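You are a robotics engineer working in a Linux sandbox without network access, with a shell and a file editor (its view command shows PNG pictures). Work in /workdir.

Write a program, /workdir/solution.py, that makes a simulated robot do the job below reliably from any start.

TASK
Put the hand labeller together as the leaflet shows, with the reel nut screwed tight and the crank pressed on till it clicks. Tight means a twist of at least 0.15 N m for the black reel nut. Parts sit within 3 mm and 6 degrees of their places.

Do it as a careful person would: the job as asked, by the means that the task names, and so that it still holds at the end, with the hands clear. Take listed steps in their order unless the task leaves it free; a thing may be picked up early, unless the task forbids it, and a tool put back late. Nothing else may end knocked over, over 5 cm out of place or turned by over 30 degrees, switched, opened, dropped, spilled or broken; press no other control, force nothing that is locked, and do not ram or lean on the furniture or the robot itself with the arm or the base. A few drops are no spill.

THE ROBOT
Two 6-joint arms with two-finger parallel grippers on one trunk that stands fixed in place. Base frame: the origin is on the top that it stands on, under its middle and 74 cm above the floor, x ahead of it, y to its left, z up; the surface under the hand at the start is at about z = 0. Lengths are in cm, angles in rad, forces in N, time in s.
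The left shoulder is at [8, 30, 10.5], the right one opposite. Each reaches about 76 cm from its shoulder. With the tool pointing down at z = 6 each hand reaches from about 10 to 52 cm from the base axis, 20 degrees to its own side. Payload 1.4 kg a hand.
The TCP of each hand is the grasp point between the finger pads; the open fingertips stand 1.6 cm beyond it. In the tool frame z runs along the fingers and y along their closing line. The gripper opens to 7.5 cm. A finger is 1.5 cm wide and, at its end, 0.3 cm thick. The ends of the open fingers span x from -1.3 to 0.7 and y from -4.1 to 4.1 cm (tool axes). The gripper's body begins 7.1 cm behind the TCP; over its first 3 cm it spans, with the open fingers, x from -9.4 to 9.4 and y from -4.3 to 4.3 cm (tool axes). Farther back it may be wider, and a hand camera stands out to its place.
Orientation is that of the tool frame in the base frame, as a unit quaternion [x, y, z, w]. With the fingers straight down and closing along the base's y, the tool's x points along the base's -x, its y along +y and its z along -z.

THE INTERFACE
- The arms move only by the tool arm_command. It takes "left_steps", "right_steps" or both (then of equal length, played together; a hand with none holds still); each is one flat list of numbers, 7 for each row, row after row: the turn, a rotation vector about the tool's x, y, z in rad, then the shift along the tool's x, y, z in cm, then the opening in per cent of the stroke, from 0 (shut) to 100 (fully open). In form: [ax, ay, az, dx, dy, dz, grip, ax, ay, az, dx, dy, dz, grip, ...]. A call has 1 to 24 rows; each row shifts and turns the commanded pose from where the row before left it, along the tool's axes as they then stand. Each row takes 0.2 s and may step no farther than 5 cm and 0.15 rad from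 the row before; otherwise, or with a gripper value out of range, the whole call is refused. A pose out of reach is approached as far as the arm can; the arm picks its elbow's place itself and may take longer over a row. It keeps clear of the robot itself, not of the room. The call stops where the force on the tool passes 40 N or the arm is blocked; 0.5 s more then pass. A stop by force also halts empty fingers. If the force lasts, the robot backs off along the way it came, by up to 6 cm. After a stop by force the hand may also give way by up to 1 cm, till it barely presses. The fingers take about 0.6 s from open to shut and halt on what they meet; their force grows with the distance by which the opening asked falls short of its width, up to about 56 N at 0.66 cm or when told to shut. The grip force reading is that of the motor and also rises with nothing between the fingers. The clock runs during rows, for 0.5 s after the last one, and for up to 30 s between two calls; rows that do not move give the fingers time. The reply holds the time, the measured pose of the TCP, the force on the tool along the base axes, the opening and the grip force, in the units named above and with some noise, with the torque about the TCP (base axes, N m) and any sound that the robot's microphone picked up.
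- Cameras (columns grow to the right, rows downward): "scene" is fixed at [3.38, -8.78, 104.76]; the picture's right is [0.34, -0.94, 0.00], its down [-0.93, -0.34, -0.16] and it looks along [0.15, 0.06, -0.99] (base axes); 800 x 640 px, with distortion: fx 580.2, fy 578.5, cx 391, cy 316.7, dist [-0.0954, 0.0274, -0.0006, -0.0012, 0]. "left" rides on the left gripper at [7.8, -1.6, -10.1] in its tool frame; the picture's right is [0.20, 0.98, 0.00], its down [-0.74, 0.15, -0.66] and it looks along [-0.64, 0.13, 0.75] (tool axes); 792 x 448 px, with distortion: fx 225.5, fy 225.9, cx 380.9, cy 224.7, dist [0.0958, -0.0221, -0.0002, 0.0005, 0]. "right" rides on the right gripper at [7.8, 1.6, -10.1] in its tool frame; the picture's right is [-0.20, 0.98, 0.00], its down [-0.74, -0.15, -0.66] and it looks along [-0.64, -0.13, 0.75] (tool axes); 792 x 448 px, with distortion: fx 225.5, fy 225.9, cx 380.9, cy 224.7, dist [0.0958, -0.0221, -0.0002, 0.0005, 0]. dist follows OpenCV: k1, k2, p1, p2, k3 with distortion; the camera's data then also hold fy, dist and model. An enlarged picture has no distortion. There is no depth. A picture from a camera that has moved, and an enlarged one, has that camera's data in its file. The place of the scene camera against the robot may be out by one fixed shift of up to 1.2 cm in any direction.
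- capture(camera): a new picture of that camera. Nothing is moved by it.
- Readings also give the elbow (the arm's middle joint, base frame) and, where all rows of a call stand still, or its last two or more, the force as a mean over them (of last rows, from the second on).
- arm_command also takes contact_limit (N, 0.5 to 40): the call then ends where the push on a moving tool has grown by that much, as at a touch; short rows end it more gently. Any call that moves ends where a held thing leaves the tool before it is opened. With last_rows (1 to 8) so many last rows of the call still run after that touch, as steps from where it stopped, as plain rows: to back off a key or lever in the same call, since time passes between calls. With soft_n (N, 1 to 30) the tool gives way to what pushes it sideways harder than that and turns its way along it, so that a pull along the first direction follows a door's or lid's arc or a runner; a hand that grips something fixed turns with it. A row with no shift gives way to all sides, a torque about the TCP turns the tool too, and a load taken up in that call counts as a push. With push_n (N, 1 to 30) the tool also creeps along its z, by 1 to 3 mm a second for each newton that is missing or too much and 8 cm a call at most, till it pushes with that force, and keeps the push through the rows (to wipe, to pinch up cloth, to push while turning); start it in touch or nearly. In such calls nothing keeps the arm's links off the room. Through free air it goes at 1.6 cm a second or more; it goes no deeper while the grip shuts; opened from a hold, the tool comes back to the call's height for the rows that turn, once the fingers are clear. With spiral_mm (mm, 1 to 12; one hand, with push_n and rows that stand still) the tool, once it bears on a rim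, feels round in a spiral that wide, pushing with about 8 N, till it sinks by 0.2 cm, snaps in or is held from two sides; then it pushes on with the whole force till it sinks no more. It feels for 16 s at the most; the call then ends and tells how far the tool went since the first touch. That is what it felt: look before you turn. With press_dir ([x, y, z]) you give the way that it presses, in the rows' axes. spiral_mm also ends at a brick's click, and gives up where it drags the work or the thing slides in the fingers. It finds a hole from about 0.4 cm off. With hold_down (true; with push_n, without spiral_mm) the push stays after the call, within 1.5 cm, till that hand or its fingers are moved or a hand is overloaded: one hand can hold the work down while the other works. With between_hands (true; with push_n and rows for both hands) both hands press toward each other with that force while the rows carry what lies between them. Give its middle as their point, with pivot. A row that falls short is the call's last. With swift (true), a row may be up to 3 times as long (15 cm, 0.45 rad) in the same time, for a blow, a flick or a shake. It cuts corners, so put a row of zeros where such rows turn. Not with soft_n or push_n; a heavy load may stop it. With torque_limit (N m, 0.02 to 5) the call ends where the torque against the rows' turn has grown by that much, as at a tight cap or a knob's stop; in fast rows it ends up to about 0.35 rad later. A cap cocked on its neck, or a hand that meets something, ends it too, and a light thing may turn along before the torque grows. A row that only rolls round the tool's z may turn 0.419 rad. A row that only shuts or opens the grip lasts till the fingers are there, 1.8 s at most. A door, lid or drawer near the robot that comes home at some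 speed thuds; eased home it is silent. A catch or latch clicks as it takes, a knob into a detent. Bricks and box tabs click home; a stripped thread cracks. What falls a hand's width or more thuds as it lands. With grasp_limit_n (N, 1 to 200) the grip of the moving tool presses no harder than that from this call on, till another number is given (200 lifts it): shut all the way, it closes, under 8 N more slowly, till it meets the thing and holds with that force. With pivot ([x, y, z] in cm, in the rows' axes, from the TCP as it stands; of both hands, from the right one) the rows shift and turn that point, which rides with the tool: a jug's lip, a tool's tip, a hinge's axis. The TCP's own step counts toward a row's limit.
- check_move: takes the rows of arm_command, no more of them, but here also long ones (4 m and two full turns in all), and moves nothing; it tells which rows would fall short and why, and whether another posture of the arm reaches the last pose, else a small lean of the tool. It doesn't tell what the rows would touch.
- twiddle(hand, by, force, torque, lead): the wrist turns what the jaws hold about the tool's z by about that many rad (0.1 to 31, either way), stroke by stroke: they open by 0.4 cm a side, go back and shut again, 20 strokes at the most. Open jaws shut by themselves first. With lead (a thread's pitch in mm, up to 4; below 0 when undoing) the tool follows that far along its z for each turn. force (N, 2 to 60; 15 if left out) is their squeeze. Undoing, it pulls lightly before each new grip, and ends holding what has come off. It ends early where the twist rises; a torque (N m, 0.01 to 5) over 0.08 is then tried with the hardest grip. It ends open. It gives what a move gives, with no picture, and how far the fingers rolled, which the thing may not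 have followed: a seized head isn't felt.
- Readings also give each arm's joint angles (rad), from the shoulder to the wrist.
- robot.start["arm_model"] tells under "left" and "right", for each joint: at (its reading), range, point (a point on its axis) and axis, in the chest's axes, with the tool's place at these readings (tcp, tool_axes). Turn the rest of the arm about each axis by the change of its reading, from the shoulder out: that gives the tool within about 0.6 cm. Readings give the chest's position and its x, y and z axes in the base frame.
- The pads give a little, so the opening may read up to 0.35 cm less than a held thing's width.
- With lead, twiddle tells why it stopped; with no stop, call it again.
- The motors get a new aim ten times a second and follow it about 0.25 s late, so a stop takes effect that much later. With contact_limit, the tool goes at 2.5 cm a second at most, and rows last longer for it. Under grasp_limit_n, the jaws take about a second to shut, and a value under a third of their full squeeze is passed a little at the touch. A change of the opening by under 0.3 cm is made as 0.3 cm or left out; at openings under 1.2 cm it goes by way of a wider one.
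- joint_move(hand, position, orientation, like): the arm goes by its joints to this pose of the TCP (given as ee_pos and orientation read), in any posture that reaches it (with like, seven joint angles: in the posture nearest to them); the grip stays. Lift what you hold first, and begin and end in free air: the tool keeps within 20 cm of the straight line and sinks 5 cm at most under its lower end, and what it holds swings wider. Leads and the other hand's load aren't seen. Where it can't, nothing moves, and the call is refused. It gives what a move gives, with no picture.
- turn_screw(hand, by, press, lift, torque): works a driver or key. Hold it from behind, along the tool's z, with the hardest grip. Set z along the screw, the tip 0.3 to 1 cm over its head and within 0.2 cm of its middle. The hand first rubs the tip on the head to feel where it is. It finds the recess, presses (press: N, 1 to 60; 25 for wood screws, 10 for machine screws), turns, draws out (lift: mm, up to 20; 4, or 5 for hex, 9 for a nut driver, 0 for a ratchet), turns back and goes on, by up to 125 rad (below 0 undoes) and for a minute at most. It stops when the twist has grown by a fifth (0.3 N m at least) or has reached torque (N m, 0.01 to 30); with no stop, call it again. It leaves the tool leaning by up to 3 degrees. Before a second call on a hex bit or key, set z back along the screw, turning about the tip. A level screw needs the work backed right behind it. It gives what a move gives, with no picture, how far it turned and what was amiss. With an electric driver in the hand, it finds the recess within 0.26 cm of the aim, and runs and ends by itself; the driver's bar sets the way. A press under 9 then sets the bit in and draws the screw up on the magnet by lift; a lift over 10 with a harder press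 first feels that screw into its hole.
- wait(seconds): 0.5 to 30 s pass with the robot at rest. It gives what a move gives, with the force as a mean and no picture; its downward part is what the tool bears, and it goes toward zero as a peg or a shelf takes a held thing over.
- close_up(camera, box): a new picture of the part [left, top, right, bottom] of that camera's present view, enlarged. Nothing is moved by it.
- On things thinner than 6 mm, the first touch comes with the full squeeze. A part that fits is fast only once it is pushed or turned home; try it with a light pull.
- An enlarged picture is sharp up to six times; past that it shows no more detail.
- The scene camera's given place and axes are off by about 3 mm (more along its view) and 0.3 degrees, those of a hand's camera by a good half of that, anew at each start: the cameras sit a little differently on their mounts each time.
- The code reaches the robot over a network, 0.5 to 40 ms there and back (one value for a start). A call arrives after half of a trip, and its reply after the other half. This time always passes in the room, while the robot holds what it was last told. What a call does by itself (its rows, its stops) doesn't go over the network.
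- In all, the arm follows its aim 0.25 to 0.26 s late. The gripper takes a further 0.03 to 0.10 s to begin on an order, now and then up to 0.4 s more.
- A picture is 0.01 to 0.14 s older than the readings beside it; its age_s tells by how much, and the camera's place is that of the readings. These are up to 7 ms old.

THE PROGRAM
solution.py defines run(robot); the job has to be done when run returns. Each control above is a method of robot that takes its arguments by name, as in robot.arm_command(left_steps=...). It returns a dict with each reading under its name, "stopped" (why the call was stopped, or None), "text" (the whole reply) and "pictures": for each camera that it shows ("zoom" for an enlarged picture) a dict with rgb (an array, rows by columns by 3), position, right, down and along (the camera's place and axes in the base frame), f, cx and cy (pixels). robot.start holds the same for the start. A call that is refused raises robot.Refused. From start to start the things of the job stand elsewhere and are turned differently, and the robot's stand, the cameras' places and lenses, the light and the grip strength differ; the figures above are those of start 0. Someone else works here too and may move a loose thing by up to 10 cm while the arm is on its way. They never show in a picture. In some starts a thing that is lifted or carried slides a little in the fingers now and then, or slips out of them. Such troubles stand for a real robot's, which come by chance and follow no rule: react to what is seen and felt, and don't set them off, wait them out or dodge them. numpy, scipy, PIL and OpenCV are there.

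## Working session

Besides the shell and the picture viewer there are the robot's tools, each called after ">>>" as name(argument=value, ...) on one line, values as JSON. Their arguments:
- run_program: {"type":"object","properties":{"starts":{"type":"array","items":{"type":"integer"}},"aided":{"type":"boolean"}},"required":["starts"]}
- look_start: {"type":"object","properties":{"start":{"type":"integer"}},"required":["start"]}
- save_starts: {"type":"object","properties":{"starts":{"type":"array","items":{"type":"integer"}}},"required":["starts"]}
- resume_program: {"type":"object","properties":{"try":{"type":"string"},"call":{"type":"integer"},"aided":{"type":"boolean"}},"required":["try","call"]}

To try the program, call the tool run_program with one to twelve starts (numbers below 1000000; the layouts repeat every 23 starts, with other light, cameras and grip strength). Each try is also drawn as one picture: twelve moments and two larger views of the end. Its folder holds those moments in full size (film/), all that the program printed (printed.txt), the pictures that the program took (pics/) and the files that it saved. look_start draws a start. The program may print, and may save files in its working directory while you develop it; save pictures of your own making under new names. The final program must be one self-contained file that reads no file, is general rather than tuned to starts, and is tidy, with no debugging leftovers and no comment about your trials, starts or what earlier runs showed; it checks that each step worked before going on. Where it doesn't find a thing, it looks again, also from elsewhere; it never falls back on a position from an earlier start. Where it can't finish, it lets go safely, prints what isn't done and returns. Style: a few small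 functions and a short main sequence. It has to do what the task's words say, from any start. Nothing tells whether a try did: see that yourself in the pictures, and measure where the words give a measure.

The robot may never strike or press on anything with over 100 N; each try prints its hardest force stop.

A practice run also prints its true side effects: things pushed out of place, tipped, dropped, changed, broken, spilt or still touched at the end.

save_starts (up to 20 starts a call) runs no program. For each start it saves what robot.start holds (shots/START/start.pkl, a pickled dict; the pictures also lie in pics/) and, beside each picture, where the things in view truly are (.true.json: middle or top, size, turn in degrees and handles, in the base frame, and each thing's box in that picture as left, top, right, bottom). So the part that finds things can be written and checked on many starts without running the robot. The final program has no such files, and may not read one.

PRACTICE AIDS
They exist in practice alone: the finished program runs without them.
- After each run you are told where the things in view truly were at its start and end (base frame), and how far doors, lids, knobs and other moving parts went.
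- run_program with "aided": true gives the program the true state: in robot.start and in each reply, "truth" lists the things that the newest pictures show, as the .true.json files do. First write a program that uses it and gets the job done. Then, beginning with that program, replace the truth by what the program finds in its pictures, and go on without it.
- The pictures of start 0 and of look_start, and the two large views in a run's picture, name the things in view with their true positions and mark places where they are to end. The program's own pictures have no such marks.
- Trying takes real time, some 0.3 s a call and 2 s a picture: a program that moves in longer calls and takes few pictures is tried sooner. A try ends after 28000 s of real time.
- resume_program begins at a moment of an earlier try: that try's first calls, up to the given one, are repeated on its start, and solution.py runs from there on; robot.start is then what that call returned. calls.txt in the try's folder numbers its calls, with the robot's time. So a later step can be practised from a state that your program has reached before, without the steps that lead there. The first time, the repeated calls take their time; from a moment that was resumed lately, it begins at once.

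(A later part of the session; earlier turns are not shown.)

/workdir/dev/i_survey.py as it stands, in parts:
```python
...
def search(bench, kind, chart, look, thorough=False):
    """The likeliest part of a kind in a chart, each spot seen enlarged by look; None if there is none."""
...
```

```bash
cd /workdir && n=$(grep -n "DROP peel" runs/046_start20/log.txt | cut -d: -f1); sed -n "$n,$((n+110))p" runs/046_start20/log.txt | grep -v "travel\|spot\|park" | sed 's/  */ /g; s/free-flat.*//' | cut -c1-170 | head -50; cat dev/show.py
```

```text
[353 t289 r417] DROP peel plate [ 33.1 -10.3 10.9]
[354 t289 r418] TROUBLE dropped the peel plate
[362 t299 r427] base [33.05 -6.77 1.12] [ 0.3 -0.5 -90. ] 0.59
[364 t299 r429] plate 0.24 [-0.11 -0.37 -0.03] [ 0.4 -0. -0.1] 
[364 t299 r429] changed 0.928864526534972
[372 t299 r439] search peel plate 0.63 [33.33 -9.91 2.41] [ 72.2 -62.9 -67.7] 
[372 t299 r451] plan peel plate cost 17.5 left lean 45 grip 3.0 seat tilt 43
[375 t314 r460] measure peel plate flat 0.71 free 0.26 seen 80 sunk 0.00 [ 31.77 -10.13 2.02] 
[375 t314 r461] measure peel plate flat 0.00 free 0.00 seen 79 sunk 1.00 [ 31.77 -10.12 2.03] 
[415 t314 r485] plan peel plate cost 41.5 left lean 59 grip 3.0 seat tilt 31
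[417 t324 r489] measure peel plate flat 0.86 free 0.02 seen 65 sunk 0.00 [ 31.67 -10.14 1.97] 
[417 t324 r490] measure peel plate flat 0.00 free 0.00 seen 65 sunk 1.00 [ 31.67 -10.14 1.97] 
[419 t327 r493] measure peel plate flat 0.86 free 0.85 seen 82 sunk 0.00 [ 31.7 -10.16 1.98] 
[422 t331 r503] TROUBLE the hand met something
[430 t343 r515] base [33.09 -6.76 1.12] [ 0.3 -0.5 -90.1] 0.61
[431 t343 r521] plan peel plate cost 42.2 left lean 59 grip 3.0 seat tilt 31
[434 t356 r531] measure peel plate flat 0.27 free 0.01 seen 82 sunk 0.68 [ 31.81 -10.08 1.95] 
[434 t356 r531] measure peel plate flat 0.00 free 0.00 seen 83 sunk 1.00 [ 31.81 -10.08 1.95] 
[434 t356 r531] TROUBLE the peel plate isn't where it was
[442 t369 r541] base [33.09 -6.76 1.12] [ 0.3 -0.5 -90.1] 0.6
[444 t369 r543] plate 0.27 [-0.04 -0.07 -0. ] [ 0.2 0.1 -0.1] 
[444 t369 r543] changed 0.8629875627020763
[452 t369 r553] search peel plate 0.66 [ 29.97 -10.24 2.48] [69. 73.4 74.3] 
[458 t384 r567] measure peel plate flat 0.69 free 0.69 seen 65 sunk 0.00 [ 31.7 -10.1 2.21] 
[458 t384 r568] measure peel plate flat 0.69 free 0.69 seen 65 sunk 0.00 [ 31.7 -10.1 2.21] 
[458 t384 r570] measure peel plate flat 0.69 free 0.11 seen 64 sunk 0.00 [ 31.69 -10.1 2.22] 
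[458 t384 r572] measure peel plate flat 0.51 free 0.12 seen 44 sunk 0.00 [ 31.11 -10.16 2.24] 
[458 t384 r578] plan peel plate cost 32.9 left lean 52 grip 3.0 seat tilt 38
[462 t406 r592] measure peel plate flat 0.85 free 0.24 seen 101 sunk 0.00 [ 31.75 -10.13 1.97] 
[462 t406 r592] measure peel plate flat 0.00 free 0.00 seen 101 sunk 1.00 [ 31.75 -10.13 1.97] 
[482 t406 r608] plan peel plate cost 46.9 left lean 59 grip 3.0 seat tilt 31
[484 t414 r612] measure peel plate flat 0.05 free 0.00 seen 82 sunk 0.95 [ 31.7 -10.15 1.94] 
[484 t414 r612] measure peel plate flat 0.00 free 0.00 seen 84 sunk 1.00 [ 31.7 -10.15 1.94] 
[484 t414 r612] TROUBLE the peel plate isn't where it was
[492 t427 r623] base [33.09 -6.76 1.12] [ 0.3 -0.5 -90.1] 0.6
[494 t427 r625] plate 0.26 [-0.07 -0.08 -0.01] [ 0. -0.1 0.1] 
[494 t427 r625] changed 0.8649328187075368
[502 t427 r633] search peel plate 0.38 None None
[504 t427 r637] plate 0.24 [-0.16 -0.35 -0.03] [ 0.4 -0.2 -0.2] 
[504 t427 r637] changed 0.8553860036129207
[512 t427 r647] search peel plate 0.38 None None
[514 t427 r649] plate 0.24 [ 0.17 -0.09 0. ] [ 0. 0.1 -0.1] 
[514 t427 r649] changed 0.8742723577211482
[522 t427 r658] search peel plate 0.38 None None
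import sys,glob,cv2
sys.path.insert(0,'/workdir/dev'); import sheet
run=glob.glob(f'/workdir/runs/{sys.argv[1]}*')[0]; fs=[]
for p in sys.argv[2:]:
    if p.startswith('x'): continue
    fs+=sorted(glob.glob(f'{run}/dbg/*{p}*'))
sc=[float(a[1:]) for a in sys.argv[2:] if a.startswith('x')] or [.6]
ims=[]
for f in fs:
    im=cv2.imread(f)[...,::-1].copy(); cv2.putText(im,f.split('/')[-1],(5,25),0,.8,(255,255,0),2); ims.append(im)
sheet.sheet(ims,'/workdir/pics/s.png',3 if sc[0]<.7 else 2,sc[0]); print(len(ims))
```

```bash
cd /workdir && ls runs/046_start14/dbg | grep measure | sed -n '18,40p' | tr '\n' ' '; echo; ls runs/046_start20/dbg | grep measure | tail -22 | tr '\n' ' '; cat dev/d_vision.py
```

```text
0192_measure0.jpg 0195_measure0.jpg 0261_measure0.jpg 0264_measure0.jpg 0267_measure0.jpg 0284_measure0.jpg 0329_measure0.jpg 0331_measure0.jpg 0346_measure0.jpg 0363_measure0.jpg 0403_measure0.jpg 0408_measure0.jpg 0481_measure0.jpg 0484_measure0.jpg 0486_measure0.jpg 0542_measure0.jpg 0547_measure0.jpg 0615_measure0.jpg 0642_measure0.jpg 0670_measure0.jpg 0675_measure0.jpg 0680_measure0.jpg 0682_measure0.jpg 
0434_measure0.jpg 0458_measure0.jpg 0462_measure0.jpg 0484_measure0.jpg 0538_measure0.jpg 0543_measure0.jpg 0545_measure0.jpg 0576_measure0.jpg 0578_measure0.jpg 0633_measure0.jpg 0659_measure0.jpg 0661_measure0.jpg 0675_measure0.jpg 0678_measure0.jpg 0680_measure0.jpg 0682_measure0.jpg 0719_measure0.jpg 0721_measure0.jpg 0729_measure0.jpg 0783_measure0.jpg 0786_measure0.jpg 0788_measure0.jpg 

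# ---------------------------------------------------------------- fitting shapes to pictures

class View:
    """An enlarged (undistorted) picture with its camera's pose, and the bodies that may hide things in it."""

    def __init__(self, picture, camera=None, screens=()):
        self.camera = camera_pose(picture) if camera is None else camera
        self.f, self.centre = picture["f"], np.array([picture["cx"], picture["cy"]])
        self.image, self.screens = picture["rgb"].astype(np.float32), list(screens)
        self.size = np.array(self.image.shape[1::-1])
        self.slopes = {}

    def behind(self, screens):
        """The same view with more bodies that may hide things."""
        view = copy.copy(self)
        view.screens = self.screens + screens
        return view

    def project(self, points):
        local = place(inv(self.camera), points)
        return self.f * local[..., :2] / np.maximum(local[..., 2:], 1e-3) + self.centre

    def scale(self, at):
        """Pixels per cm at a pose."""
        return self.f / norm(at[:3, 3] - self.camera[:3, 3])

    def ray(self, pixels):
        flat = (np.asarray(pixels, float) - self.centre) / self.f
        return np.concatenate([flat, np.ones_like(flat[..., :1])], -1) @ self.camera[:3, :3].T

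    def on_level(self, pixels, height):
        ray = self.ray(pixels)
        return self.camera[:3, 3] + ray * (height - self.camera[2, 3]) / ray[..., 2:]

    def holds(self, pixels, border=3):
        return ((pixels > border) & (pixels < self.size - 1 - border)).all(-1)

    def edge_strength(self, pixels, normals, level):
        """Colour change across the normals at pixels (points x steps x 2), in units of the picture's grain."""
        if level not in self.slopes:
            image = self.image
            for _ in range(level):
                image = cv2.pyrDown(image)
            image = cv2.GaussianBlur(image, (0, 0), 0.8)
            gx, gy = cv2.Sobel(image, -1, 1, 0), cv2.Sobel(image, -1, 0, 1)
            self.slopes[level] = gx, gy, np.median(norm(gx[::3, ::3], axis=2)) + 1.5
        gx, gy, grain = self.slopes[level]
        at = (pixels / 2 ** level).astype(np.float32)
        gx, gy = (cv2.remap(g, at, None, cv2.INTER_LINEAR) for g in (gx, gy))
        nx, ny = normals.T[:, :, None, None].astype(np.float32)
        across, along = norm(gx * nx + gy * ny, axis=2), norm(gy * nx - gx * ny, axis=2)
        return np.maximum(across - along, 0) * self.holds(pixels) / grain


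def camera_pose(picture):
    axes = Rotation.from_matrix(np.column_stack([picture["right"], picture["down"], picture["along"]]))
    return pose(picture["position"], axes.as_rotvec())


def enlarge(robot, name, camera, points=None):
    """An enlarged picture of the part of a camera's view that holds these points, or of all of it."""
    lens = robot.start["pictures"][name]
    size = np.array(lens["rgb"].shape[1::-1])
    low, high = np.zeros(2), size
    if points is not None:
        local = place(inv(camera), points)
        flat = np.clip(local[:, :2] / np.maximum(local[:, 2:], 0.1), -1.6, 1.6)
        square = np.sum(flat ** 2, 1, keepdims=True)
        stretch = 1 + lens["dist"][0] * square + lens["dist"][1] * square ** 2
        pixels = flat * stretch * lens["f"] + (lens["cx"], lens["cy"])
        low, high = np.clip(pixels.min(0), 0, size), np.clip(pixels.max(0), 0, size)
    half = size / 2 * np.clip(1.1 * ((high - low) / size).max(), 1 / 6, 1)
    middle = np.clip((low + high) / 2, half, size - half)
    return robot.close_up(camera=name, box=[int(v) for v in np.r_[middle - half, middle + half]])["pictures"]["zoom"]


def around(middle, radius):
    return middle + radius * np.vstack([np.eye(3), -np.eye(3)])


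def contour(view, shape, at, spacing):
    """The visible edge points of a shape at a pose: places and directions in its own frame, and weights."""
    eye = place(inv(at), view.camera[:3, 3])
    found = [solid.outline(eye, spacing * min(1.0, solid.radius ** 0.5) if solid.weight else np.inf) for solid in shape]
    points, tangents = (np.concatenate(part) for part in zip(*found))
    owner = np.repeat(np.arange(len(shape)), [len(p) for p, _ in found])
    world = place(at, points)
    keep = view.holds(view.project(world)) & (norm(np.cross(tangents, unit(eye - points)), axis=1) > 0.15)
    for index, solid in enumerate(shape):
        keep &= ~solid.hides(points, eye, -0.01) | (owner == index)
    for solids, where, margin in view.screens:
        back = inv(where)
        for solid in solids:
            keep &= ~solid.hides(place(back, world), place(back, view.camera[:3, 3]), margin)
    view.last = owner[keep], np.concatenate([s.last[0] for s in shape])[keep], np.concatenate([s.last[1] for s in shape])[keep]  # DEV
    return points[keep], tangents[keep], np.array([solid.weight for solid in shape])[owner[keep]]


class Matches:
    """The picture's edges found within reach (cm) across a shape's contour."""

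    STEPS = np.arange(-9, 10)

    def __init__(self, view, shape, at, reach, spacing):
        self.view = view
        self.points, tangents, self.weights = contour(view, shape, at, spacing)
        world = place(at, self.points)
        self.pixels = view.project(world)
        along = unit(view.project(world + 0.01 * tangents @ at[:3, :3].T) - self.pixels)
        self.normals = along[:, ::-1] * [1, -1]
        cells = (self.pixels // (1.5 * spacing * view.scale(at))) @ (1, 1j)
        _, cell, crowd = np.unique(cells, return_inverse=True, return_counts=True)
        self.lengths = self.weights / crowd[cell]  # edges that fall together in the picture count once
        self.offsets = self.strength = np.zeros((len(world), len(self.STEPS) - 2))
        self.stride = 1.0
        if len(world):
            self.stride = max(0.7, reach * view.f / np.median(norm(world - view.camera[:3, 3], axis=1)) / 8)
            line = self.pixels[:, None] + self.stride * self.STEPS[:, None] * self.normals[:, None]
            s = view.edge_strength(line, self.normals, int(np.clip(np.log2(self.stride) + 0.2, 0, 4)))
            before, here, after = s[:, :-2], s[:, 1:-1], s[:, 2:]
            peak = 0.5 * (before - after) / np.minimum(before - 2 * here + after, -1e-6)
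            self.offsets = self.stride * (self.STEPS[1:-1] + peak)
            self.strength = ((here > before) & (here >= after)) * here ** 2 / (here ** 2 + 25)
            self.strength *= np.sqrt(here / (here.max(1, keepdims=True) + 1e-6))

    def pull(self, at, width):
        """Per point: the way (pixels) to the likely edge, the trust in it, and how a step of the pose moves it."""
        world = place(at, self.points)
        shift = np.sum((self.view.project(world) - self.pixels) * self.normals, 1)
        miss = self.offsets - shift[:, None]
        chance = self.strength * np.exp(-0.5 * (miss / (width * self.stride)) ** 2)
        total = chance.sum(1)
        local = place(inv(self.view.camera), world)
        slope = np.column_stack([self.normals, -np.sum(self.normals * local[:, :2], 1) / local[:, 2]])
        slope = (self.view.f / local[:, 2:] * slope) @ self.view.camera[:3, :3].T
        jacobian = np.hstack([np.cross(world - at[:3, 3], slope), slope])
        return (chance * miss).sum(1) / (total + 1e-9), total / (total + 0.15), jacobian


class Fit:
    """A pose with its covariance; score is the share of the contour that lies on edges, merit grows with its length."""

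    def __init__(self, at, cov, matches):
        trust = np.concatenate([match.pull(at, 0.8)[1] for match in matches])
        weights = np.concatenate([match.weights for match in matches])
        lengths = np.concatenate([match.lengths for match in matches])
        self.at, self.cov, self.seen, self.length = at, cov, weights.sum(), lengths.sum()
        self.score = trust @ weights / (self.seen + 1e-6)
        self.merit = (trust - 0.25) @ lengths

    def discount(self, share):
        self.merit -= share * self.score * self.length
        self.score *= 1 - share


def fit(views, shape, prior, cov, reaches, start=None, spacing=None):
    """The pose near prior that lays the shape's contour on the edges of the pictures."""
    at, belief = (prior if start is None else start), inv(cov)
    for reach in reaches:
        matches = [Matches(view, shape, at, reach, spacing or min(0.3, 12 / view.scale(at))) for view in views]
        for width in (4, 3, 2, 1.5, 1, 0.8, 0.8):
            information, wanted = belief.copy(), belief @ gap(at, prior)
            for match in matches:
                miss, trust, jacobian = match.pull(at, width)
                weighted = jacobian.T * (0.1 * trust * match.weights / (width * match.stride) ** 2)
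                information += weighted @ jacobian
                wanted += weighted @ miss
            at = nudge(at, np.linalg.solve(information, wanted))
    return Fit(at, inv(information), matches)


def spread(turn, shift, lever=np.zeros(3)):
    """A covariance from the spreads of turn (rad) and shift (cm), each one number or three, of a point at lever."""
    carry = np.eye(6)
    carry[3:, :3] = np.cross(lever, np.eye(3)).T
    return carry @ np.diag(np.r_[np.ones(3) * turn, np.ones(3) * shift] ** 2) @ carry.T


def slide(view, shape, at, reach):
    """The merit and pose of a shape at the place, on its level and within reach (cm), where it meets most edges."""
    match, stride = Matches(view, shape, at, 0.1, 0.35), 0.16 * view.scale(at)
    if not len(match.points):
        return -np.inf, at
    shifts = np.mgrid[-reach:reach:0.16, -reach:reach:0.16].reshape(2, -1).T * view.scale(at)
    level = int(np.clip(np.log2(stride) - 0.5, 0, 4))
    strength = view.edge_strength(match.pixels[:, None] + shifts, match.normals, level)
    merits = match.lengths @ (strength / (strength + 12) - 0.25)
    best = view.on_level(view.project(at[:3, 3]) + shifts[merits.argmax()], at[2, 3])
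    return merits.max(), pose(best - at[:3, 3]) @ at


def best_fit(views, shape, priors, cov, reaches, keep=3, jitters=0):
    """Fit roughly from each of several poses, and from random ones about them, then finely from the best."""
    steps = np.vstack([np.zeros(6), 0.7 * RANDOM.multivariate_normal(np.zeros(6), cov, jitters)])
    spacing = np.clip(30 / views[0].scale(priors[0]), 0.2, max(0.4, max(solid.radius for solid in shape) / 15))
    rough = [(fit(views, shape, prior, cov, reaches[:1], nudge(prior, step), spacing), prior)
             for prior in priors for step in steps]
    rough.sort(key=lambda pair: -pair[0].merit)
    fine = [fit(views, shape, prior, cov, reaches[1:], first.at) for first, prior in rough[:keep]]
    return max(fine, key=lambda found: found.merit)
```

```bash
cd /workdir && python3 dev/show.py 046_start14 0284_measure 0331_measure 0346_measure 0363_measure x.5 && cp pics/s.png pics/s1.png && ls runs/046_start20/dbg | grep -E "^0(375|417|419|434|462)"; python3 dev/show.py 046_start20 0375_measure 0419_measure 0434_measure 0458_measure x.5; cat dev/e_finding.py | sed -n '/^def identify/,$p'
```

```text
4
0375_measure0.jpg
0417_measure0.jpg
0419_measure0.jpg
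0434_measure0.jpg
0462_measure0.jpg
4
def identify(view, kind, spot, ground, rests, reach):
    """Fits of a part, resting in each of these ways, that show its first solid within reach of spot; the best first."""
    fits = []
    for rest in rests:
        upright = kind.round and abs(rest[2, 2]) > 0.99
        poses = SPINS[:1 if upright else None] @ rest
        middles = place(poses, kind.shape[0].middle[None])[:, 0]
        poses[:, :3, 3] += view.on_level(view.project(spot), ground + middles[0, 2]) - middles
        slid = sorted((slide(view, kind.shape, at, reach) for at in poses), key=lambda pair: -pair[0])[:4]
        fits.append(best_fit([view], kind.shape, [at for _, at in slid], spread(0.2, 0.45),
                             (0.7, 0.4, 0.25, 0.15, 0.12), jitters=14 if upright else 2))
    return ranked(fits, 0.15)


def ranked(fits, share):
    """Fits in the order of their merit, that of the first counting more by this share."""
    return sorted(fits, key=lambda f: -f.merit - share * abs(f.merit) * (f is fits[0]))


def unspun(kind, at, like):
    """A round part's pose, turned about its own axis to be most like another."""
    turn = inv(at) @ like
    return at @ spin(Z, kind.round * np.arctan2(turn[1, 0] - turn[0, 1], turn[0, 0] + turn[1, 1]))


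def laid_flat(kind, at, ground):
    """The pose nearest to at in which a part rests on a level surface."""
    ups = np.array([(rest @ twin)[2, :3] for rest in kind.rests + [np.eye(4)] for twin in kind.twins]) @ at[:3, :3].T
    up = ups[ups[:, 2].argmax()]
    flat = spin(unit(np.cross(up, Z)), angle_between(up, Z)) @ at
    flat[:2, 3] += (place(at, kind.middle) - place(flat, kind.middle))[:2]
    flat[2, 3] += ground - place(flat, kind.points)[:, 2].min()
    return flat


def track(views, kind, at, cov, drift=0.05):
    """Fit a part in one view after the other, whose places may drift by so many cm; the score is that of the last."""
    for view in views:
        doubt = np.clip(np.trace(cov[3:, 3:]) ** 0.5 + kind.radius * np.trace(cov[:3, :3]) ** 0.5 / 3, 0.25, 1.2)
        reach = min(doubt, 0.8 * np.ptp(kind.points, axis=0).min())
        jitters = int(18 * doubt ** 2 / reach)
        found = best_fit([view], kind.shape, [at], cov, np.geomspace(reach, 0.07, 4), jitters=jitters)
        at = found.at = unspun(kind, found.at, at)
        cov = found.cov + spread(4 * DEG * drift, drift * np.array([1, 1, 0.5]))
    return found


def likelier(plain, free):
    """The fit with the tighter prior, unless the other is clearly better."""
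    return plain if plain.merit > free.merit - 0.06 * free.length else free
```

View /workdir/pics/s1.png

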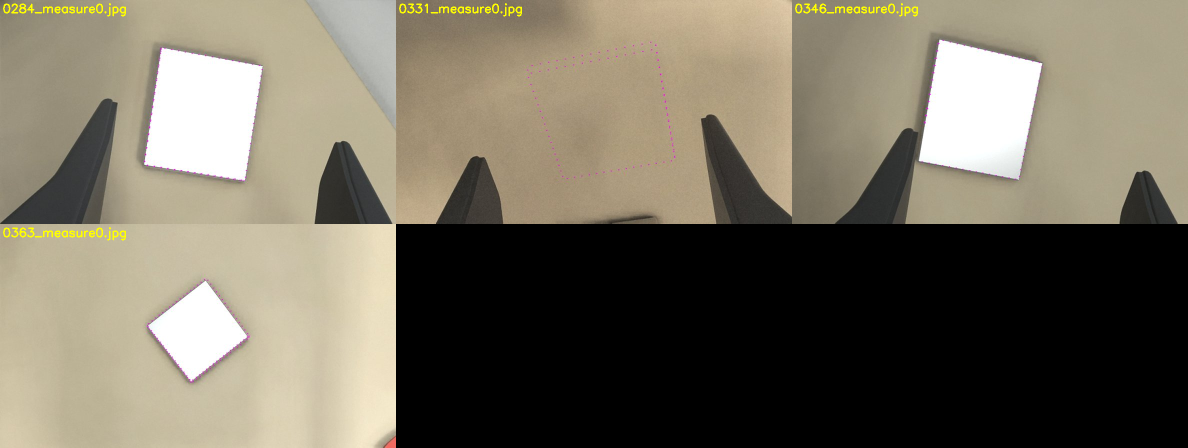

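View /workdir/pics/s.png

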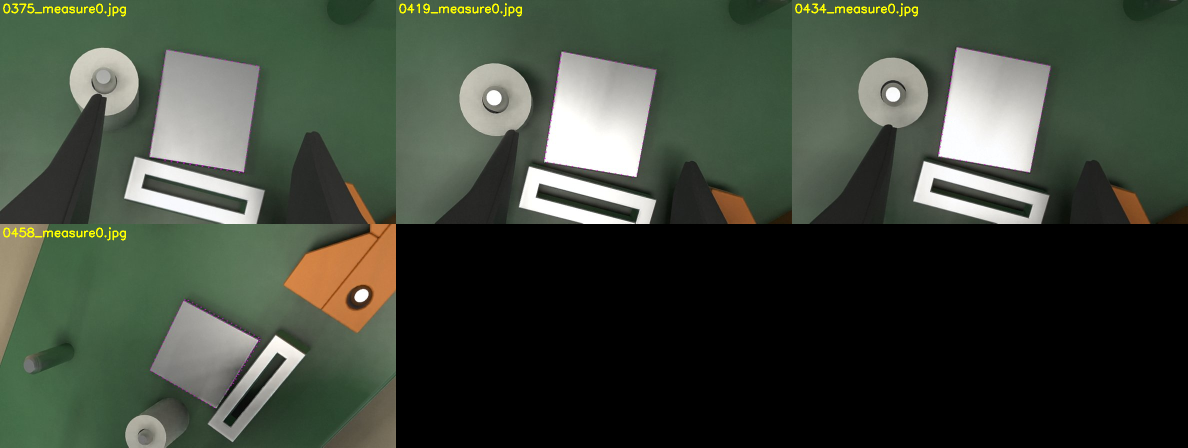

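```bash
cd /workdir && sed -n '1,200p' dev/b_shapes.py; ls runs/046_start20/pics | grep -i "zoom.png" | sed -n '1,400p' | tr '\n' ' ' | cut -c1-200; sed -n '1,60p' dev/dbg.py | cut -c1-220
```

```text
# ---------------------------------------------------------------- shapes

class Solid:
    """A convex body; its edges count by weight in a fit. An inner one stands for a bore or a mark on another."""

    def __init__(self, points, weight=1.0, inner=False):
        self.points, self.weight, self.inner = np.array(points, float), weight, inner
        hull = ConvexHull(self.points)
        self.planes = np.unique(hull.equations.round(5), axis=0)
        face, corner = np.nonzero(hull.neighbors > np.arange(len(hull.simplices))[:, None])
        normals = hull.equations[np.stack([face, hull.neighbors[face, corner]], 1), :3]
        ends = np.stack([hull.simplices[face, (corner + k) % 3] for k in (1, 2)], 1)
        bend = angle_between(normals[:, 0], normals[:, 1])
        self.ends, self.normals, self.sharp = ends[bend > 0.01], normals[bend > 0.01], bend[bend > 0.01] > 50 * DEG
        self.middle = (self.points.min(0) + self.points.max(0)) / 2
        self.half, self.radius = np.ptp(self.points, axis=0) / 2, norm(self.points - self.middle, axis=1).max()

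    def outline(self, eye, spacing):
        """Evenly spread points, with their directions, on the edges that show from eye."""
        facing = np.einsum("eki,ei->ek", self.normals, eye - self.points[self.ends[:, 0]]) > 0.05
        ends = self.ends[(facing[:, 0] != facing[:, 1]) | (facing.all(1) & self.sharp)]
        start, span = self.points[ends[:, 0]], self.points[ends[:, 1]] - self.points[ends[:, 0]]
        length = norm(span, axis=1)
        count = np.floor(length / spacing + np.arange(len(ends)) * 0.618 % 1).astype(int)
        edge = np.repeat(np.arange(len(ends)), count)
        share = (np.arange(len(edge)) - (np.cumsum(count) - count)[edge] + 0.5) / count[edge]
        self.last = ends[edge], share  # DEV
        return start[edge] + share[:, None] * span[edge], unit(span[edge])

    def hides(self, points, eye, margin):
        """Which points lie behind this body, grown by margin, as seen from eye."""
        rays = eye - points
        near = norm(np.cross(self.middle - points, unit(rays)), axis=1) < self.radius + margin
        out = np.zeros(len(points), bool)
        depth = points[near] @ self.planes[:, :3].T + self.planes[:, 3] - margin
        rate = rays[near] @ self.planes[:, :3].T
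        cross = -depth / np.where(np.abs(rate) < 1e-9, 1e-9, rate)
        out[near] = np.where(rate < 0, cross, 0).max(1, initial=0) < np.where(rate >= 0, cross, 1).min(1, initial=1)
        return out

    def distance(self, points):
        return (points @ self.planes[:, :3].T + self.planes[:, 3]).max(-1)


def lathe(profile, at=(0, 0), sides=40, **looks):
    """A body of revolution about z from (radius, height) pairs."""
    a = np.arange(sides) * 2 * np.pi / sides
    return Solid([(at[0] + r * c, at[1] + r * s, z) for r, z in profile for c, s in zip(np.cos(a), np.sin(a))], **looks)


def drum(radius, low, high, at=(0, 0), **looks):
    return lathe([(radius, low), (radius, high)], at, **looks)


def bore(radius, low, high, at=(0, 0)):
    return drum(radius, low, high, at, inner=True)


def prism(corners, low, high, **looks):
    return Solid([(x, y, z) for z in (low, high) for x, y in corners], **looks)


def box(xs, ys, zs, rounding=0.0, **looks):
    corners = np.array(list(itertools.product(xs, ys, zs)), float)
    if not rounding:
        return Solid(corners, **looks)
    outward = np.sign(corners - corners.mean(0))
    ball = unit(np.array([d for d in itertools.product(range(4), repeat=3) if sum(d) == 3], float))
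    return Solid((corners[:, None] + rounding * outward[:, None] * (ball - 1)).reshape(-1, 3), **looks)


def moved(shape, at):
    return [Solid(place(at, solid.points), solid.weight, solid.inner) for solid in shape]


def gaps(balls, bodies, far=3.0):
    """The least distance, up to far, from balls (x, y, z, radius) to each solid of bodies (shape, pose)."""
    balls, out = balls.reshape(-1, 4), []
    for shape, at in bodies:
        local = place(inv(at), balls[:, :3])
        for solid in (s for s in shape if not s.inner):
            near = (np.abs(local - solid.middle) < solid.half + balls[:, 3:] + far).all(1)
            out.append((solid.distance(local[near]) - balls[near, 3]).min(initial=far))
    return np.array(out)
004_zoom.png 005_zoom.png 006_zoom.png 008_zoom.png 010_zoom.png 014_zoom.png 018_zoom.png 021_zoom.png 023_zoom.png 027_zoom.png 029_zoom.png 032_zoom.png 036_zoom.png 038_zoom.png 041_zoom.png 045_z
import pickle,glob,sys,time,os
np.set_printoptions(precision=3,suppress=True,linewidth=200)
def overlay(view,items,gain=1.3,spacing=0.12,scale=1):
    im=np.clip(view.image*gain,0,255).astype(np.uint8).copy()
    if scale!=1: im=cv2.resize(im,None,fx=scale,fy=scale,interpolation=cv2.INTER_CUBIC)
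    cols=[(255,0,255),(255,255,0),(0,255,255),(255,0,0)]
    for k,(shape,at) in enumerate(items):
        pts,_,_=contour(view,shape,at,spacing)
        for u in view.project(place(at,pts)):
            u=(u+0.5)*scale-0.5
            cv2.circle(im,(int(round(u[0]*16)),int(round(u[1]*16))),8,cols[k%4],-1,cv2.LINE_AA,4)
    return im
def save(ims,out='/workdir/pics/s.png',cols=2,scale=1.0):
    sys.path.insert(0,'/workdir/dev'); import sheet; sheet.sheet(ims,out,cols,scale)
def ld(f): return pickle.load(open(f,'rb'))
def readpose(r,h): return pose(r[h+'_ee_pos'],Rotation.from_quat(r[h+'_orientation']).as_rotvec())
def fmt(p): return f"{p[:3,3].round(2)} {np.degrees(turn_of(p)).round(1)}"
def truth_of(s):
    import json
    d={}
    for f in sorted(glob.glob(f'/workdir/runs/007_start{s}/p*.pkl'))[:7]:
        for t in ld(f)['truth']: d[(t['name'],tuple(t['centre']))]=t
    for cam in ('scene','left','right'):
        for t in json.load(open(f'/workdir/shots/{s}/pics/000_{cam}.true.json'))['things']: d[(t['name'],tuple(t['centre']))]=t
    return list(d.values())
class _Log: f=None; n=0; calls=0; t=0; truth={}; keep=True; t0=time.time(); last=None
def note(*a):
    line=f'[{_Log.calls} t{_Log.t:.0f} r{time.time()-_Log.t0:.0f}] '+' '.join(str(x) for x in a)
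    if _Log.f: _Log.f.write(line+'\n'); _Log.f.flush()
    else: print(line)
def picture(tag,views,items):
    if not _Log.f: return
    os.makedirs('dbg',exist_ok=True)
    for k,v in enumerate(views):
        cv2.imwrite(f'dbg/{_Log.calls:04d}_{tag}{k}.jpg',overlay(v,items,1.15,0.2)[...,::-1],[1,85])
class Spy:
    def __init__(s,robot):
        s.robot=robot; s.start=robot.start; s.Refused=robot.Refused; _Log.f=open('log.txt','w'); s.raw=open('raw.txt','w'); s.eat(robot.start); _Log.t0=time.time()
    def eat(s,r):
        _Log.t=r.get('t',_Log.t)
        tr=r.get('truth')
        if tr:
            tr=tr['things'] if isinstance(tr,dict) else tr
            _Log.last=tr
            for t in tr: _Log.truth[t['name']]=t
    def __getattr__(s,name):
        def call(**k):
            r=getattr(s.robot,name)(**k); _Log.calls+=1; s.eat(r)
            o={a:(b if not a.endswith('_steps') else (len(b)//7,np.reshape(b,(-1,7))[:,:6].sum(0).round(2).tolist(),round(b[-1]))) for a,b in k.items()}
            h='left' if 'left_steps' in k or k.get('hand')=='left' else 'right'
            extra=[l for l in r['text'].split('\n') if not l.startswith(('left_','right_','t:','chest'))] if name!='close_up' else ''
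            s.raw.write(f"{_Log.calls} {name} {o} "+(f"-> {r.get(h+'_ee_pos')} F{r.get(h+'_force')} T{r.get(h+'_wrist_torque')} w{r.get(h+'_width')} g{r.get(h+'_grasp_force')} {r['stopped']} {extra}" if name!='close_up' 
            return r
        return call
def true_near(kind,p):
    c=[t for t in (_Log.last or []) if t['name'].split()[-1]==kind.name.split()[-1]]
    if not c: return ''
    t=min(c,key=lambda t:norm(np.array(t['centre'])-p)); return f"err{(p-t['centre']).round(2)} tilt {t['tilt']}"
def checkpoint(bench,tag=''):
    th=lambda t:(t.kind.name,t.at)
```

```bash
cd /workdir && cat > /tmp/z.py <<'E'
import glob,re,numpy as np,collections
d=collections.defaultdict(list)
for f in glob.glob('runs/04[1256]_*/log.txt'):
    last=None
    for l in open(f):
        m=re.search(r'measure (\w+ ?\w*) flat (\S+) free (\S+) seen \d+ sunk \S+ \[(.*?)\]',l)
        if m: last=(m[1],float(m[4].split()[2]))
        if ' gripped ' in l and last: d[last[0]].append(last[1])
for k,v in d.items():
    print(k,len(v),np.percentile(v,[5,25,50,75,95]).round(2))
print(sorted(d['peel plate']))
E
python3 /tmp/z.py
grep -h "load plain.* w 2\.[89]" runs/04[1256]_*/log.txt | sed 's/.*plain \(0\.[0-9]*\) free \(0\.[0-9]*\).*free \[/\1 \2 /; s/\].*//' | awk '{n++; a+=$1; b+=$2; if ($2>$1+0.06) {f++; if (f<25) print}} END {print n, a/n, b/n, f}'
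```

```text
white roller 90 [1.14 1.46 1.52 2.24 2.36]
orange nest 55 [0.71 1.32 1.54 1.59 1.66]
peel plate 49 [0.76 2.38 2.43 2.48 3.32]
grey hub 44 [1.98 2.1  2.16 2.21 2.99]
label roll 44 [1.89 1.93 1.96 1.99 3.63]
red cover 43 [0.77 1.18 1.53 1.58 2.27]
black nut 53 [0.71 1.38 1.45 1.49 1.55]
blue spool 40 [1.99 2.26 2.3  2.33 3.38]
black drum 42 [2.74 2.78 2.84 2.88 3.11]
crank 65 [0.96 1.43 1.76 1.79 1.85]
[-0.27, 0.61, 0.64, 0.93, 1.69, 2.34, 2.34, 2.34, 2.35, 2.35, 2.37, 2.38, 2.38, 2.38, 2.38, 2.38, 2.38, 2.39, 2.4, 2.41, 2.42, 2.42, 2.42, 2.42, 2.43, 2.43, 2.43, 2.45, 2.46, 2.46, 2.47, 2.47, 2.47, 2.47, 2.47, 2.47, 2.48, 2.49, 2.5, 2.5, 2.5, 2.5, 2.51, 2.51, 2.51, 2.55, 3.84, 3.87, 3.99]
0.16 0.83  0.04 -0.01 -0.03 -0.46 -0.06  0.16
0.46 0.55  0.01 -0.    0.01 -0.19 -0.05  0.26
0.61 0.70  0.    0.   -0.01  0.05 -0.02 -0.21
0.61 0.71  0.    0.03  0.02  0.16  0.07 -0.01
0.55 0.80 -0.01  0.07  0.02  0.19  0.08 -0.4 
0.52 0.65  0.01 -0.22  0.01 -0.68 -0.06 -0.31
0.40 0.69 -0.01 -0.2  -0.01 -0.48  0.04 -0.31
0.39 0.58  0.   -0.1   0.   -0.13 -0.01 -0.27
0.56 0.76  0.    0.06  0.01  0.29  0.01 -0.18
24 0.648333 0.729167 9
```

```bash
cd /workdir && for s in 8 17; do n=$(grep -n "DROP peel" runs/046_start$s/log.txt | cut -d: -f1); m=$(grep -n "plan grey" runs/046_start$s/log.txt | head -1 | cut -d: -f1); sed -n "$n,${m}p" runs/046_start$s/log.txt | grep -v "travel\|spot\|park\|changed\|sight\|eased\|\] plate \|\] base" | sed 's/  */ /g; s/free-flat.*//; s/\[ /[/g; s/ r[0-9]*\]/]/; s/peel plate//; s/ sunk 0.00//; s/\] \[.*//' | cut -c1-150 | awk '/down/ {c++; if (c>3) next} !/down/ {c=0} {print}' | head -60; echo; done
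```

```text
[228 t373] DROP  [39.2 -15.8 11.1]
[229 t374] TROUBLE dropped the 
[242 t383] search crank 0.38 None None
[244 t383] search  0.78 [35.51 -15.67 2.63
[295 t383] plan  cost 16.0 left lean 45 grip 3.0 seat tilt 41
[299 t400] measure  flat 0.80 free 0.80 seen 76 [37.26 -15.55 2.36] 
[299 t400] measure  flat 0.81 free 0.81 seen 90 [37.26 -15.55 2.36] 
[301 t403] measure  flat 0.74 free 0.73 seen 94 [37.22 -15.66 2.32] 
[306 t407] measure  flat 0.71 free 0.70 seen 78 [37.18 -15.73 2.35] 
[307 t409] down 6 True [0. -0. 0. 0.04 0.08 0.83
[309 t412] gripped 2.9 30.6 [-0. 0.01 -0. 0.13 -0.12 -0.18]
[311 t414] load plain 0.76 free 0.78 seen 49 w 2.9 plain [-0. 0. 0. 0.01 -0. 0. ] free [-0. 0. 0. 0.02 -0.01 -0.01] 
[317 t422] load plain 0.63 free 0.55 seen 59 w 2.9 plain [0.01 -0. 0.01 -0.05 -0.06 -0.02] free [0.03 -0.08 0.02 -0.41 -0.12 0.08] 
[320 t424] load plain 0.52 free 0.65 seen 57 w 2.9 plain [0. 0.01 -0. 0. -0. 0. ] free [0.01 -0.22 0.01 -0.68 -0.06 -0.31] 
[327 t432] TROUBLE the arm doesn't get there
[341 t445] search crank 0.38 None None
[347 t456] load plain 0.40 free 0.69 seen 56 w 2.9 plain [-0. 0. -0. 0.01 0.02 0. ] free [-0.01 -0.2 -0.01 -0.48 0.04 -0.31] 
[350 t458] load plain 0.69 free 0.59 seen 61 w 2.9 plain [0. -0.02 0. -0.03 -0. -0.05] free [-0.02 0.09 -0.01 -0.09 0.08 0.64] 
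[357 t465] TROUBLE the arm doesn't get there
[370 t477] search crank 0.38 None None
[372 t483] load plain 0.39 free 0.58 seen 58 w 2.9 plain [-0. -0. 0. 0. 0. -0.02] free [0. -0.1 0. -0.13 -0.01 -0.27] 
[376 t487] aside  -0.0 [33. 7.3 0.95
[377 t488] down 6 False [0. 0.01 0. -0.08 0.09 0.02
[380 t491] plan  cost 8.6 left lean 59 grip 3.0 seat tilt 31
[383 t499] measure  flat 0.50 free 0.67 seen 87 [33.06 9.68 0.93] 
[383 t499] measure  flat 0.80 free 0.80 seen 90 [33.05 9.9 0.98] 
[383 t499] OTHER REST
[384 t499] plan  cost 8.2 left lean 59 grip 3.0 seat tilt 31
[387 t512] measure  flat 0.86 free 0.86 seen 63 [33.11 10.05 0.64] 
[387 t512] measure  flat 0.86 free 0.86 seen 63 [33.11 10.05 0.64] 
[389 t514] measure  flat 0.84 free 0.84 seen 81 [33.04 10. 0.69] 
[397 t521] measure  flat 0.72 free 0.74 seen 82 [32.98 10.07 0.61] 
[405 t528] down 6 True [-0.03 -0. -0. -0.07 -0.34 1.08
[407 t531] gripped 2.9 34.7 [0.01 -0.03 -0.01 -0.68 0.15 0.17]
[409 t533] load plain 0.83 free 0.84 seen 56 w 2.9 plain [-0.01 0.02 0.01 0.15 0.05 0.01] free [-0.01 -0.02 0.01 0.15 0.05 0.02] 
[415 t539] load plain 0.56 free 0.76 seen 47 w 2.9 plain [-0. 0.01 0. 0.12 0.01 0.07] free [0. 0.06 0.01 0.29 0.01 -0.18] 
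[418 t541] load plain 0.77 free 0.77 seen 51 w 2.9 plain [0. -0. 0. -0.01 0. 0. ] free [0.01 -0. 0.01 -0.01 0. 0.01] 
[421 t545] down 6 False [-0.01 0. 0.01 0.08 -0.07 0.08
[422 t548] corner -0.08 [-0.01 0. 0. 0.07 -0. -0.01
[423 t549] down 8 False [0.01 -0.01 -0.01 0.1 -0.02 0.03
[426 t552] on pin  0.66 [0. 0. 0. 0.01 -0.01 -0.01] 
[426 t552] askew 0.79 merit 9.5 12.8 length 24 [0. -0.18 0.01 0.5 -0.01 0.03]
[430 t563] on pin  0.73 [0.02 -0.01 0.01 -0.05 -0.04 -0.35] 
[430 t563] askew 0.74 merit 10.2 10.6 length 21 [0.02 0.08 0.01 -0.35 -0.05 -0.35]
[433 t571] on pin  0.51 [0.01 -0.03 0. -0.04 -0.01 0.01] 
[433 t571] askew 0.61 merit 4.9 7.9 length 23 [-0.02 -0.1 0. 0.14 -0.08 -0.28]
[433 t571] TROUBLE the  doesn't sit on its place
[446 t581] search crank 0.38 None None
[446 t581] plan  cost 1.1 right lean 0 grip 0.3 seat tilt 6
[449 t590] measure  flat 0.43 free 0.64 seen 57 sunk 0.18 [29.06 -15.56 3.71] 
[449 t590] measure  flat 0.09 free 0.10 seen 46 [30.31 -15.53 2.5 ] 
[452 t593] measure  flat 0.40 free 0.62 seen 67 sunk 0.13 [29. -15.65 3.79] 
[455 t596] measure  flat 0.40 free 0.70 seen 69 sunk 0.09 [29.06 -15.59 3.84] 
[457 t598] gripped 0.22 50.9 [0. -0.01 -0.01 -0.13 -0.13 -0.02]
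[459 t600] load plain 0.64 free 0.63 seen 59 w 0.22 plain [-0. 0. -0. 0.01 -0.01 -0.01] free [-0. -0.01 0. 0.03 -0. -0.06] 
[462 t602] load plain 0.73 free 0.73 seen 57 w 0.22 plain [-0. 0. 0. 0.01 -0.01 -0.01] free [-0. 0. 0. 0.02 -0.01 -0.03] 
[465 t604] load plain 0.71 free 0.71 seen 61 w 0.22 plain [-0. 0. 0. 0.01 -0.01 -0.02] free [-0. -0. 0.01 0.05 -0. -0.11] 
[468 t608] down 6 True [0.01 -0. 0. 0.04 0.08 0.53
[469 t610] down 6 True [0. -0. 0. 0.04 0.09 0.52
[471 t612] down 6 True [0. -0. 0. 0.02 0.03 0.54

[217 t258] DROP  [42.6 2.3 10.7]
[218 t259] TROUBLE dropped the 
[236 t269] search  0.38 None None
[246 t269] search  0.38 None None
[257 t276] search  0.38 None None
[268 t280] search  0.38 None None
[273 t294] measure  flat 0.20 free 0.31 seen 41 sunk 0.08 [28.48 4.86 3.71] 
[273 t294] measure  flat 0.09 free 0.23 seen 57 [29.21 4.72 3.46] 
[273 t294] measure  flat 0.09 free 0.23 seen 72 [28.98 4.66 3.49] 
[273 t294] measure  flat 0.13 free 0.22 seen 79 [29.42 4.74 3.45] 
[279 t313] measure  flat 0.16 free 0.18 seen 48 [45.5 2.16 2.43] 
[279 t313] measure  flat 0.15 free 0.35 seen 50 [44.36 1.5 1.88] 
[279 t313] measure  flat 0.25 free 0.15 seen 51 [43.91 1.6 0.94] 
[279 t313] measure  flat 0.17 free 0.14 seen 37 [45.14 1.87 0.98] 
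[279 t313] OTHER REST
[287 t327] search  0.38 None None
[297 t332] search  0.38 None None
[306 t346] search  0.38 None None
[309 t354] search  0.38 None None
[312 t364] search  0.38 None None
[321 t368] search  0.38 None None
[328 t378] search  0.38 None None
[333 t385] search  0.38 None None
[345 t393] search  0.38 None None
[351 t393] search  0.79 [44.13 2.63 3.9 
[351 t393] plan  cost 1.6 left lean 0 grip 0.3 seat tilt 47
[354 t406] measure  flat 0.09 free 0.23 seen 52 [44.52 1.38 2.8 ] 
[354 t406] measure  flat 0.31 free 0.42 seen 45 [44.05 1.96 0.98] 
[354 t406] OTHER REST
[354 t406] TROUBLE the  isn't where it was
[372 t417] search  0.38 None None
[382 t417] search  0.38 None None
[393 t424] search  0.38 None None
[404 t428] search  0.38 None None
[410 t443] measure  flat 0.27 free 0.16 seen 50 [28.3 4.42 3.92] 
[410 t443] measure  flat 0.10 free 0.14 seen 39 [28.08 4.5 2.54] 
[410 t443] measure  flat 0.24 free 0.30 seen 51 [28.29 4.55 3.91] 
[410 t443] measure  flat 0.08 free 0.31 seen 64 sunk 0.18 [28.89 4.59 3.42] 
[410 t443] OTHER REST
[415 t457] measure  flat 0.15 free 0.08 seen 52 sunk 0.09 [46.06 2.11 2.58] 
[415 t457] measure  flat 0.13 free 0.23 seen 58 sunk 0.04 [45.06 1.94 2.36] 
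[415 t457] measure  flat 0.06 free 0.34 seen 64 [44.81 2.71 2.74] 
[415 t457] measure  flat 0.03 free 0.34 seen 52 sunk 0.05 [45.18 2.78 2.34] 
[415 t457] OTHER REST
[418 t470] search  0.38 None None
[429 t480] search  0.38 None None
[434 t493] search  0.38 None None
[441 t498] search  0.38 None None
[444 t508] search  0.38 None None
[449 t510] search  0.38 None None
[453 t520] search  0.38 None None
[458 t528] search  0.38 None None
[470 t535] search  0.38 None None
[479 t535] search  0.60 [36.9 -14.66 1.63
[479 t535] plan  cost 3.5 right lean 30 grip 0.3 seat tilt 22
[481 t551] measure  flat 0.46 free 0.62 seen 47 sunk 0.03 [37.22 -15.73 2.34] 
[481 t551] measure  flat 0.08 free 0.08 seen 37 [38.52 -14.5 0.95] 
[484 t554] measure  flat 0.53 free 0.34 seen 47 [36.94 -15.83 2.42] 
[484 t554] plan  cost 2.0 right lean 10 grip 0.3 seat tilt 10
[486 t557] measure  flat 0.37 free 0.51 seen 40 [37.25 -15.87 2.2 ] 
```

```bash
cd /workdir && ls runs/046_start8/pics | grep -E "^(317|320|387|418|426|462)_" ; cat > /tmp/c.py <<'E'
import cv2,glob,numpy as np,sys
ims=[]
for n in ('0320_load0','0387_measure0','0426_pin0','0462_load0'):
    f=glob.glob(f'/workdir/runs/046_start8/dbg/{n}*')[0]; im=cv2.imread(f)
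    m=(im[...,0].astype(int)-im[...,1]>50)&(im[...,2].astype(int)-im[...,1]>50)
    ys,xs=np.nonzero(m); cx,cy=int(np.median(xs)),int(np.median(ys))
    x0,y0=max(0,min(cx-200,im.shape[1]-400)),max(0,min(cy-200,im.shape[0]-400))
    ims.append(cv2.resize(im[y0:y0+400,x0:x0+400],None,fx=1.5,fy=1.5,interpolation=cv2.INTER_CUBIC))
cv2.imwrite('/workdir/pics/s.png',np.vstack([np.hstack(ims[:2]),np.hstack(ims[2:])]))
E
python3 /tmp/c.py
```

```text
(no output)
```

View /workdir/pics/s.png

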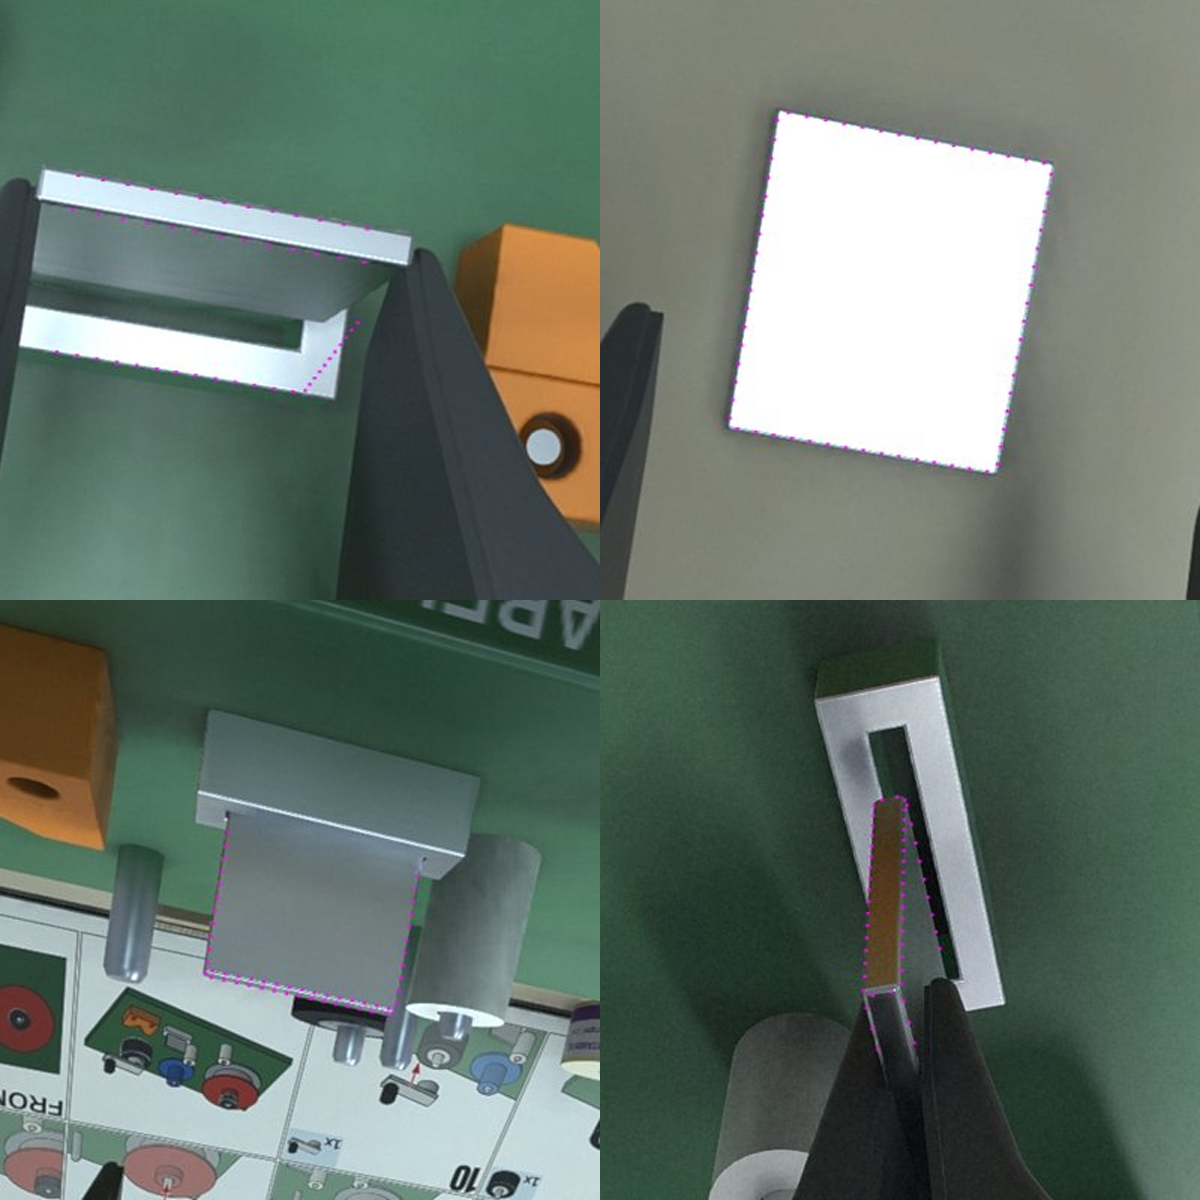

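```bash
cd /workdir && f() { sed -n "$2,$3p" runs/046_start$1/log.txt | grep -v "${4:-spot\|park\|changed\|sight\|eased\|\] plate \|\] base}" | sed 's/  */ /g; s/free-flat.*//; s/\[ /[/g; s/ r[0-9]*\]/]/; s/ sunk 0.00//' | cut -c1-150; }; n=$(grep -n "DROP orange" runs/046_start5/log.txt | cut -d: -f1); m=$(grep -n "stopped on its way" runs/046_start5/log.txt | cut -d: -f1); f 5 $n $((m+3)); grep -n "stopped\|force stop" runs/046_start5/raw.txt | grep -v "contact\|torque" | cut -c1-330 | head; echo; m=$(grep -n "no clear way" runs/046_start5/log.txt | cut -d: -f1); f 5 $((m-8)) $((m+3))
```

```text
[140 t177] DROP orange nest [30.3 -17. 8.4]
[141 t179] TROUBLE dropped the orange nest
[145 t183] travel right 0 [-0.6 -0.7 1.7 0.2 0. 0. ]
[151 t189] search orange nest 0.72 [30.37 -17.25 0.85] [-1.9 0.2 159.8] 
[151 t189] plan orange nest cost 4.3 left lean 30 grip 4.4 seat tilt 30
[151 t189] travel right 0 [-0.1 -0.7 1.7 0.2 0. 0. ]
[152 t193] travel left 0 [-1.01 0.89 0.77 1.13 0.41 0.85]
[155 t199] measure orange nest flat 0.77 free 0.77 seen 173 [30.5 -17.09 1.56] 
[155 t199] measure orange nest flat 0.77 free 0.77 seen 173 [30.5 -17.09 1.56] 
[157 t202] measure orange nest flat 0.69 free 0.70 seen 182 [30.4 -17.13 1.52] 
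[164 t208] measure orange nest flat 0.06 free 0.06 seen 178 [30.39 -17.13 1.52] 
[164 t208] TROUBLE the orange nest isn't where it was
[168 t214] travel left 1 [0.1 -0.7 1.7 0.2 0. 0. ]
[169 t216] TROUBLE the arm was stopped on its way
[173 t220] travel left 1 [0.1 -0.7 1.7 0.2 0. 0. ]
169:169 arm_command {'left_steps': (14, [-0.9, -0.46, -0.56, 2.9, 19.48, -32.0], 79)} -> [29.99, -12.25, 3.53] F[-3.0, 5.4, -0.2] T[-0.03, -0.04, -0.01] w5.89 g0.0 stopped in row 4 (left hand): the force on the tool passed its limit at 40 N (the readings are from after the stop); the commanded pose is now the measured one ["left
171:171 arm_command {'left_steps': (10, [0.02, 0.02, -0.01, 0.75, -0.43, 0.25], 79)} -> [29.9, -12.2, 3.44] F[-1.3, 3.1, 6.2] T[-0.11, -0.23, 0.02] w5.89 g0.1 stopped in row 6 (left hand): the force on the tool passed its limit at 53 N (the readings are from after the stop); the commanded pose is now the measured one ["left join

[861 t1131] plan crank cost 19.6 right lean 110 grip 5.7 HALT [29.65 -15.17 1.98] [43.4 -104.8 -97.7] tilt 17
[861 t1131] travel right 0 [0.44 0.75 1.07 1.44 0.27 -1.95]
[863 t1145] measure crank flat 0.33 free 0.50 seen 122 [51.19 -19.71 1.55] 
[863 t1145] measure crank flat 0.33 free 0.43 seen 124 [51.12 -19.64 1.16] 
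[866 t1148] measure crank flat 0.24 free 0.47 seen 125 [51.15 -19.68 1.51] 
[874 t1155] measure crank flat 0.30 free 0.60 seen 127 [51.15 -19.64 1.47] 
[877 t1158] gripped 5.63 30.9 [-0. -0. 0. -0.08 -0.04 0.1 ]
[879 t1160] load plain 0.65 free 0.65 seen 102 w 5.63 plain [0. 0. -0.01 0.11 -0.01 0.11] free [-0. -0. -0.02 0.14 -0. 0.07] 
[879 t1160] TROUBLE there is no clear way for the arm
[883 t1165] travel right 0 [-0.4 -0.1 1.8 1.3 0. 0. ]
```

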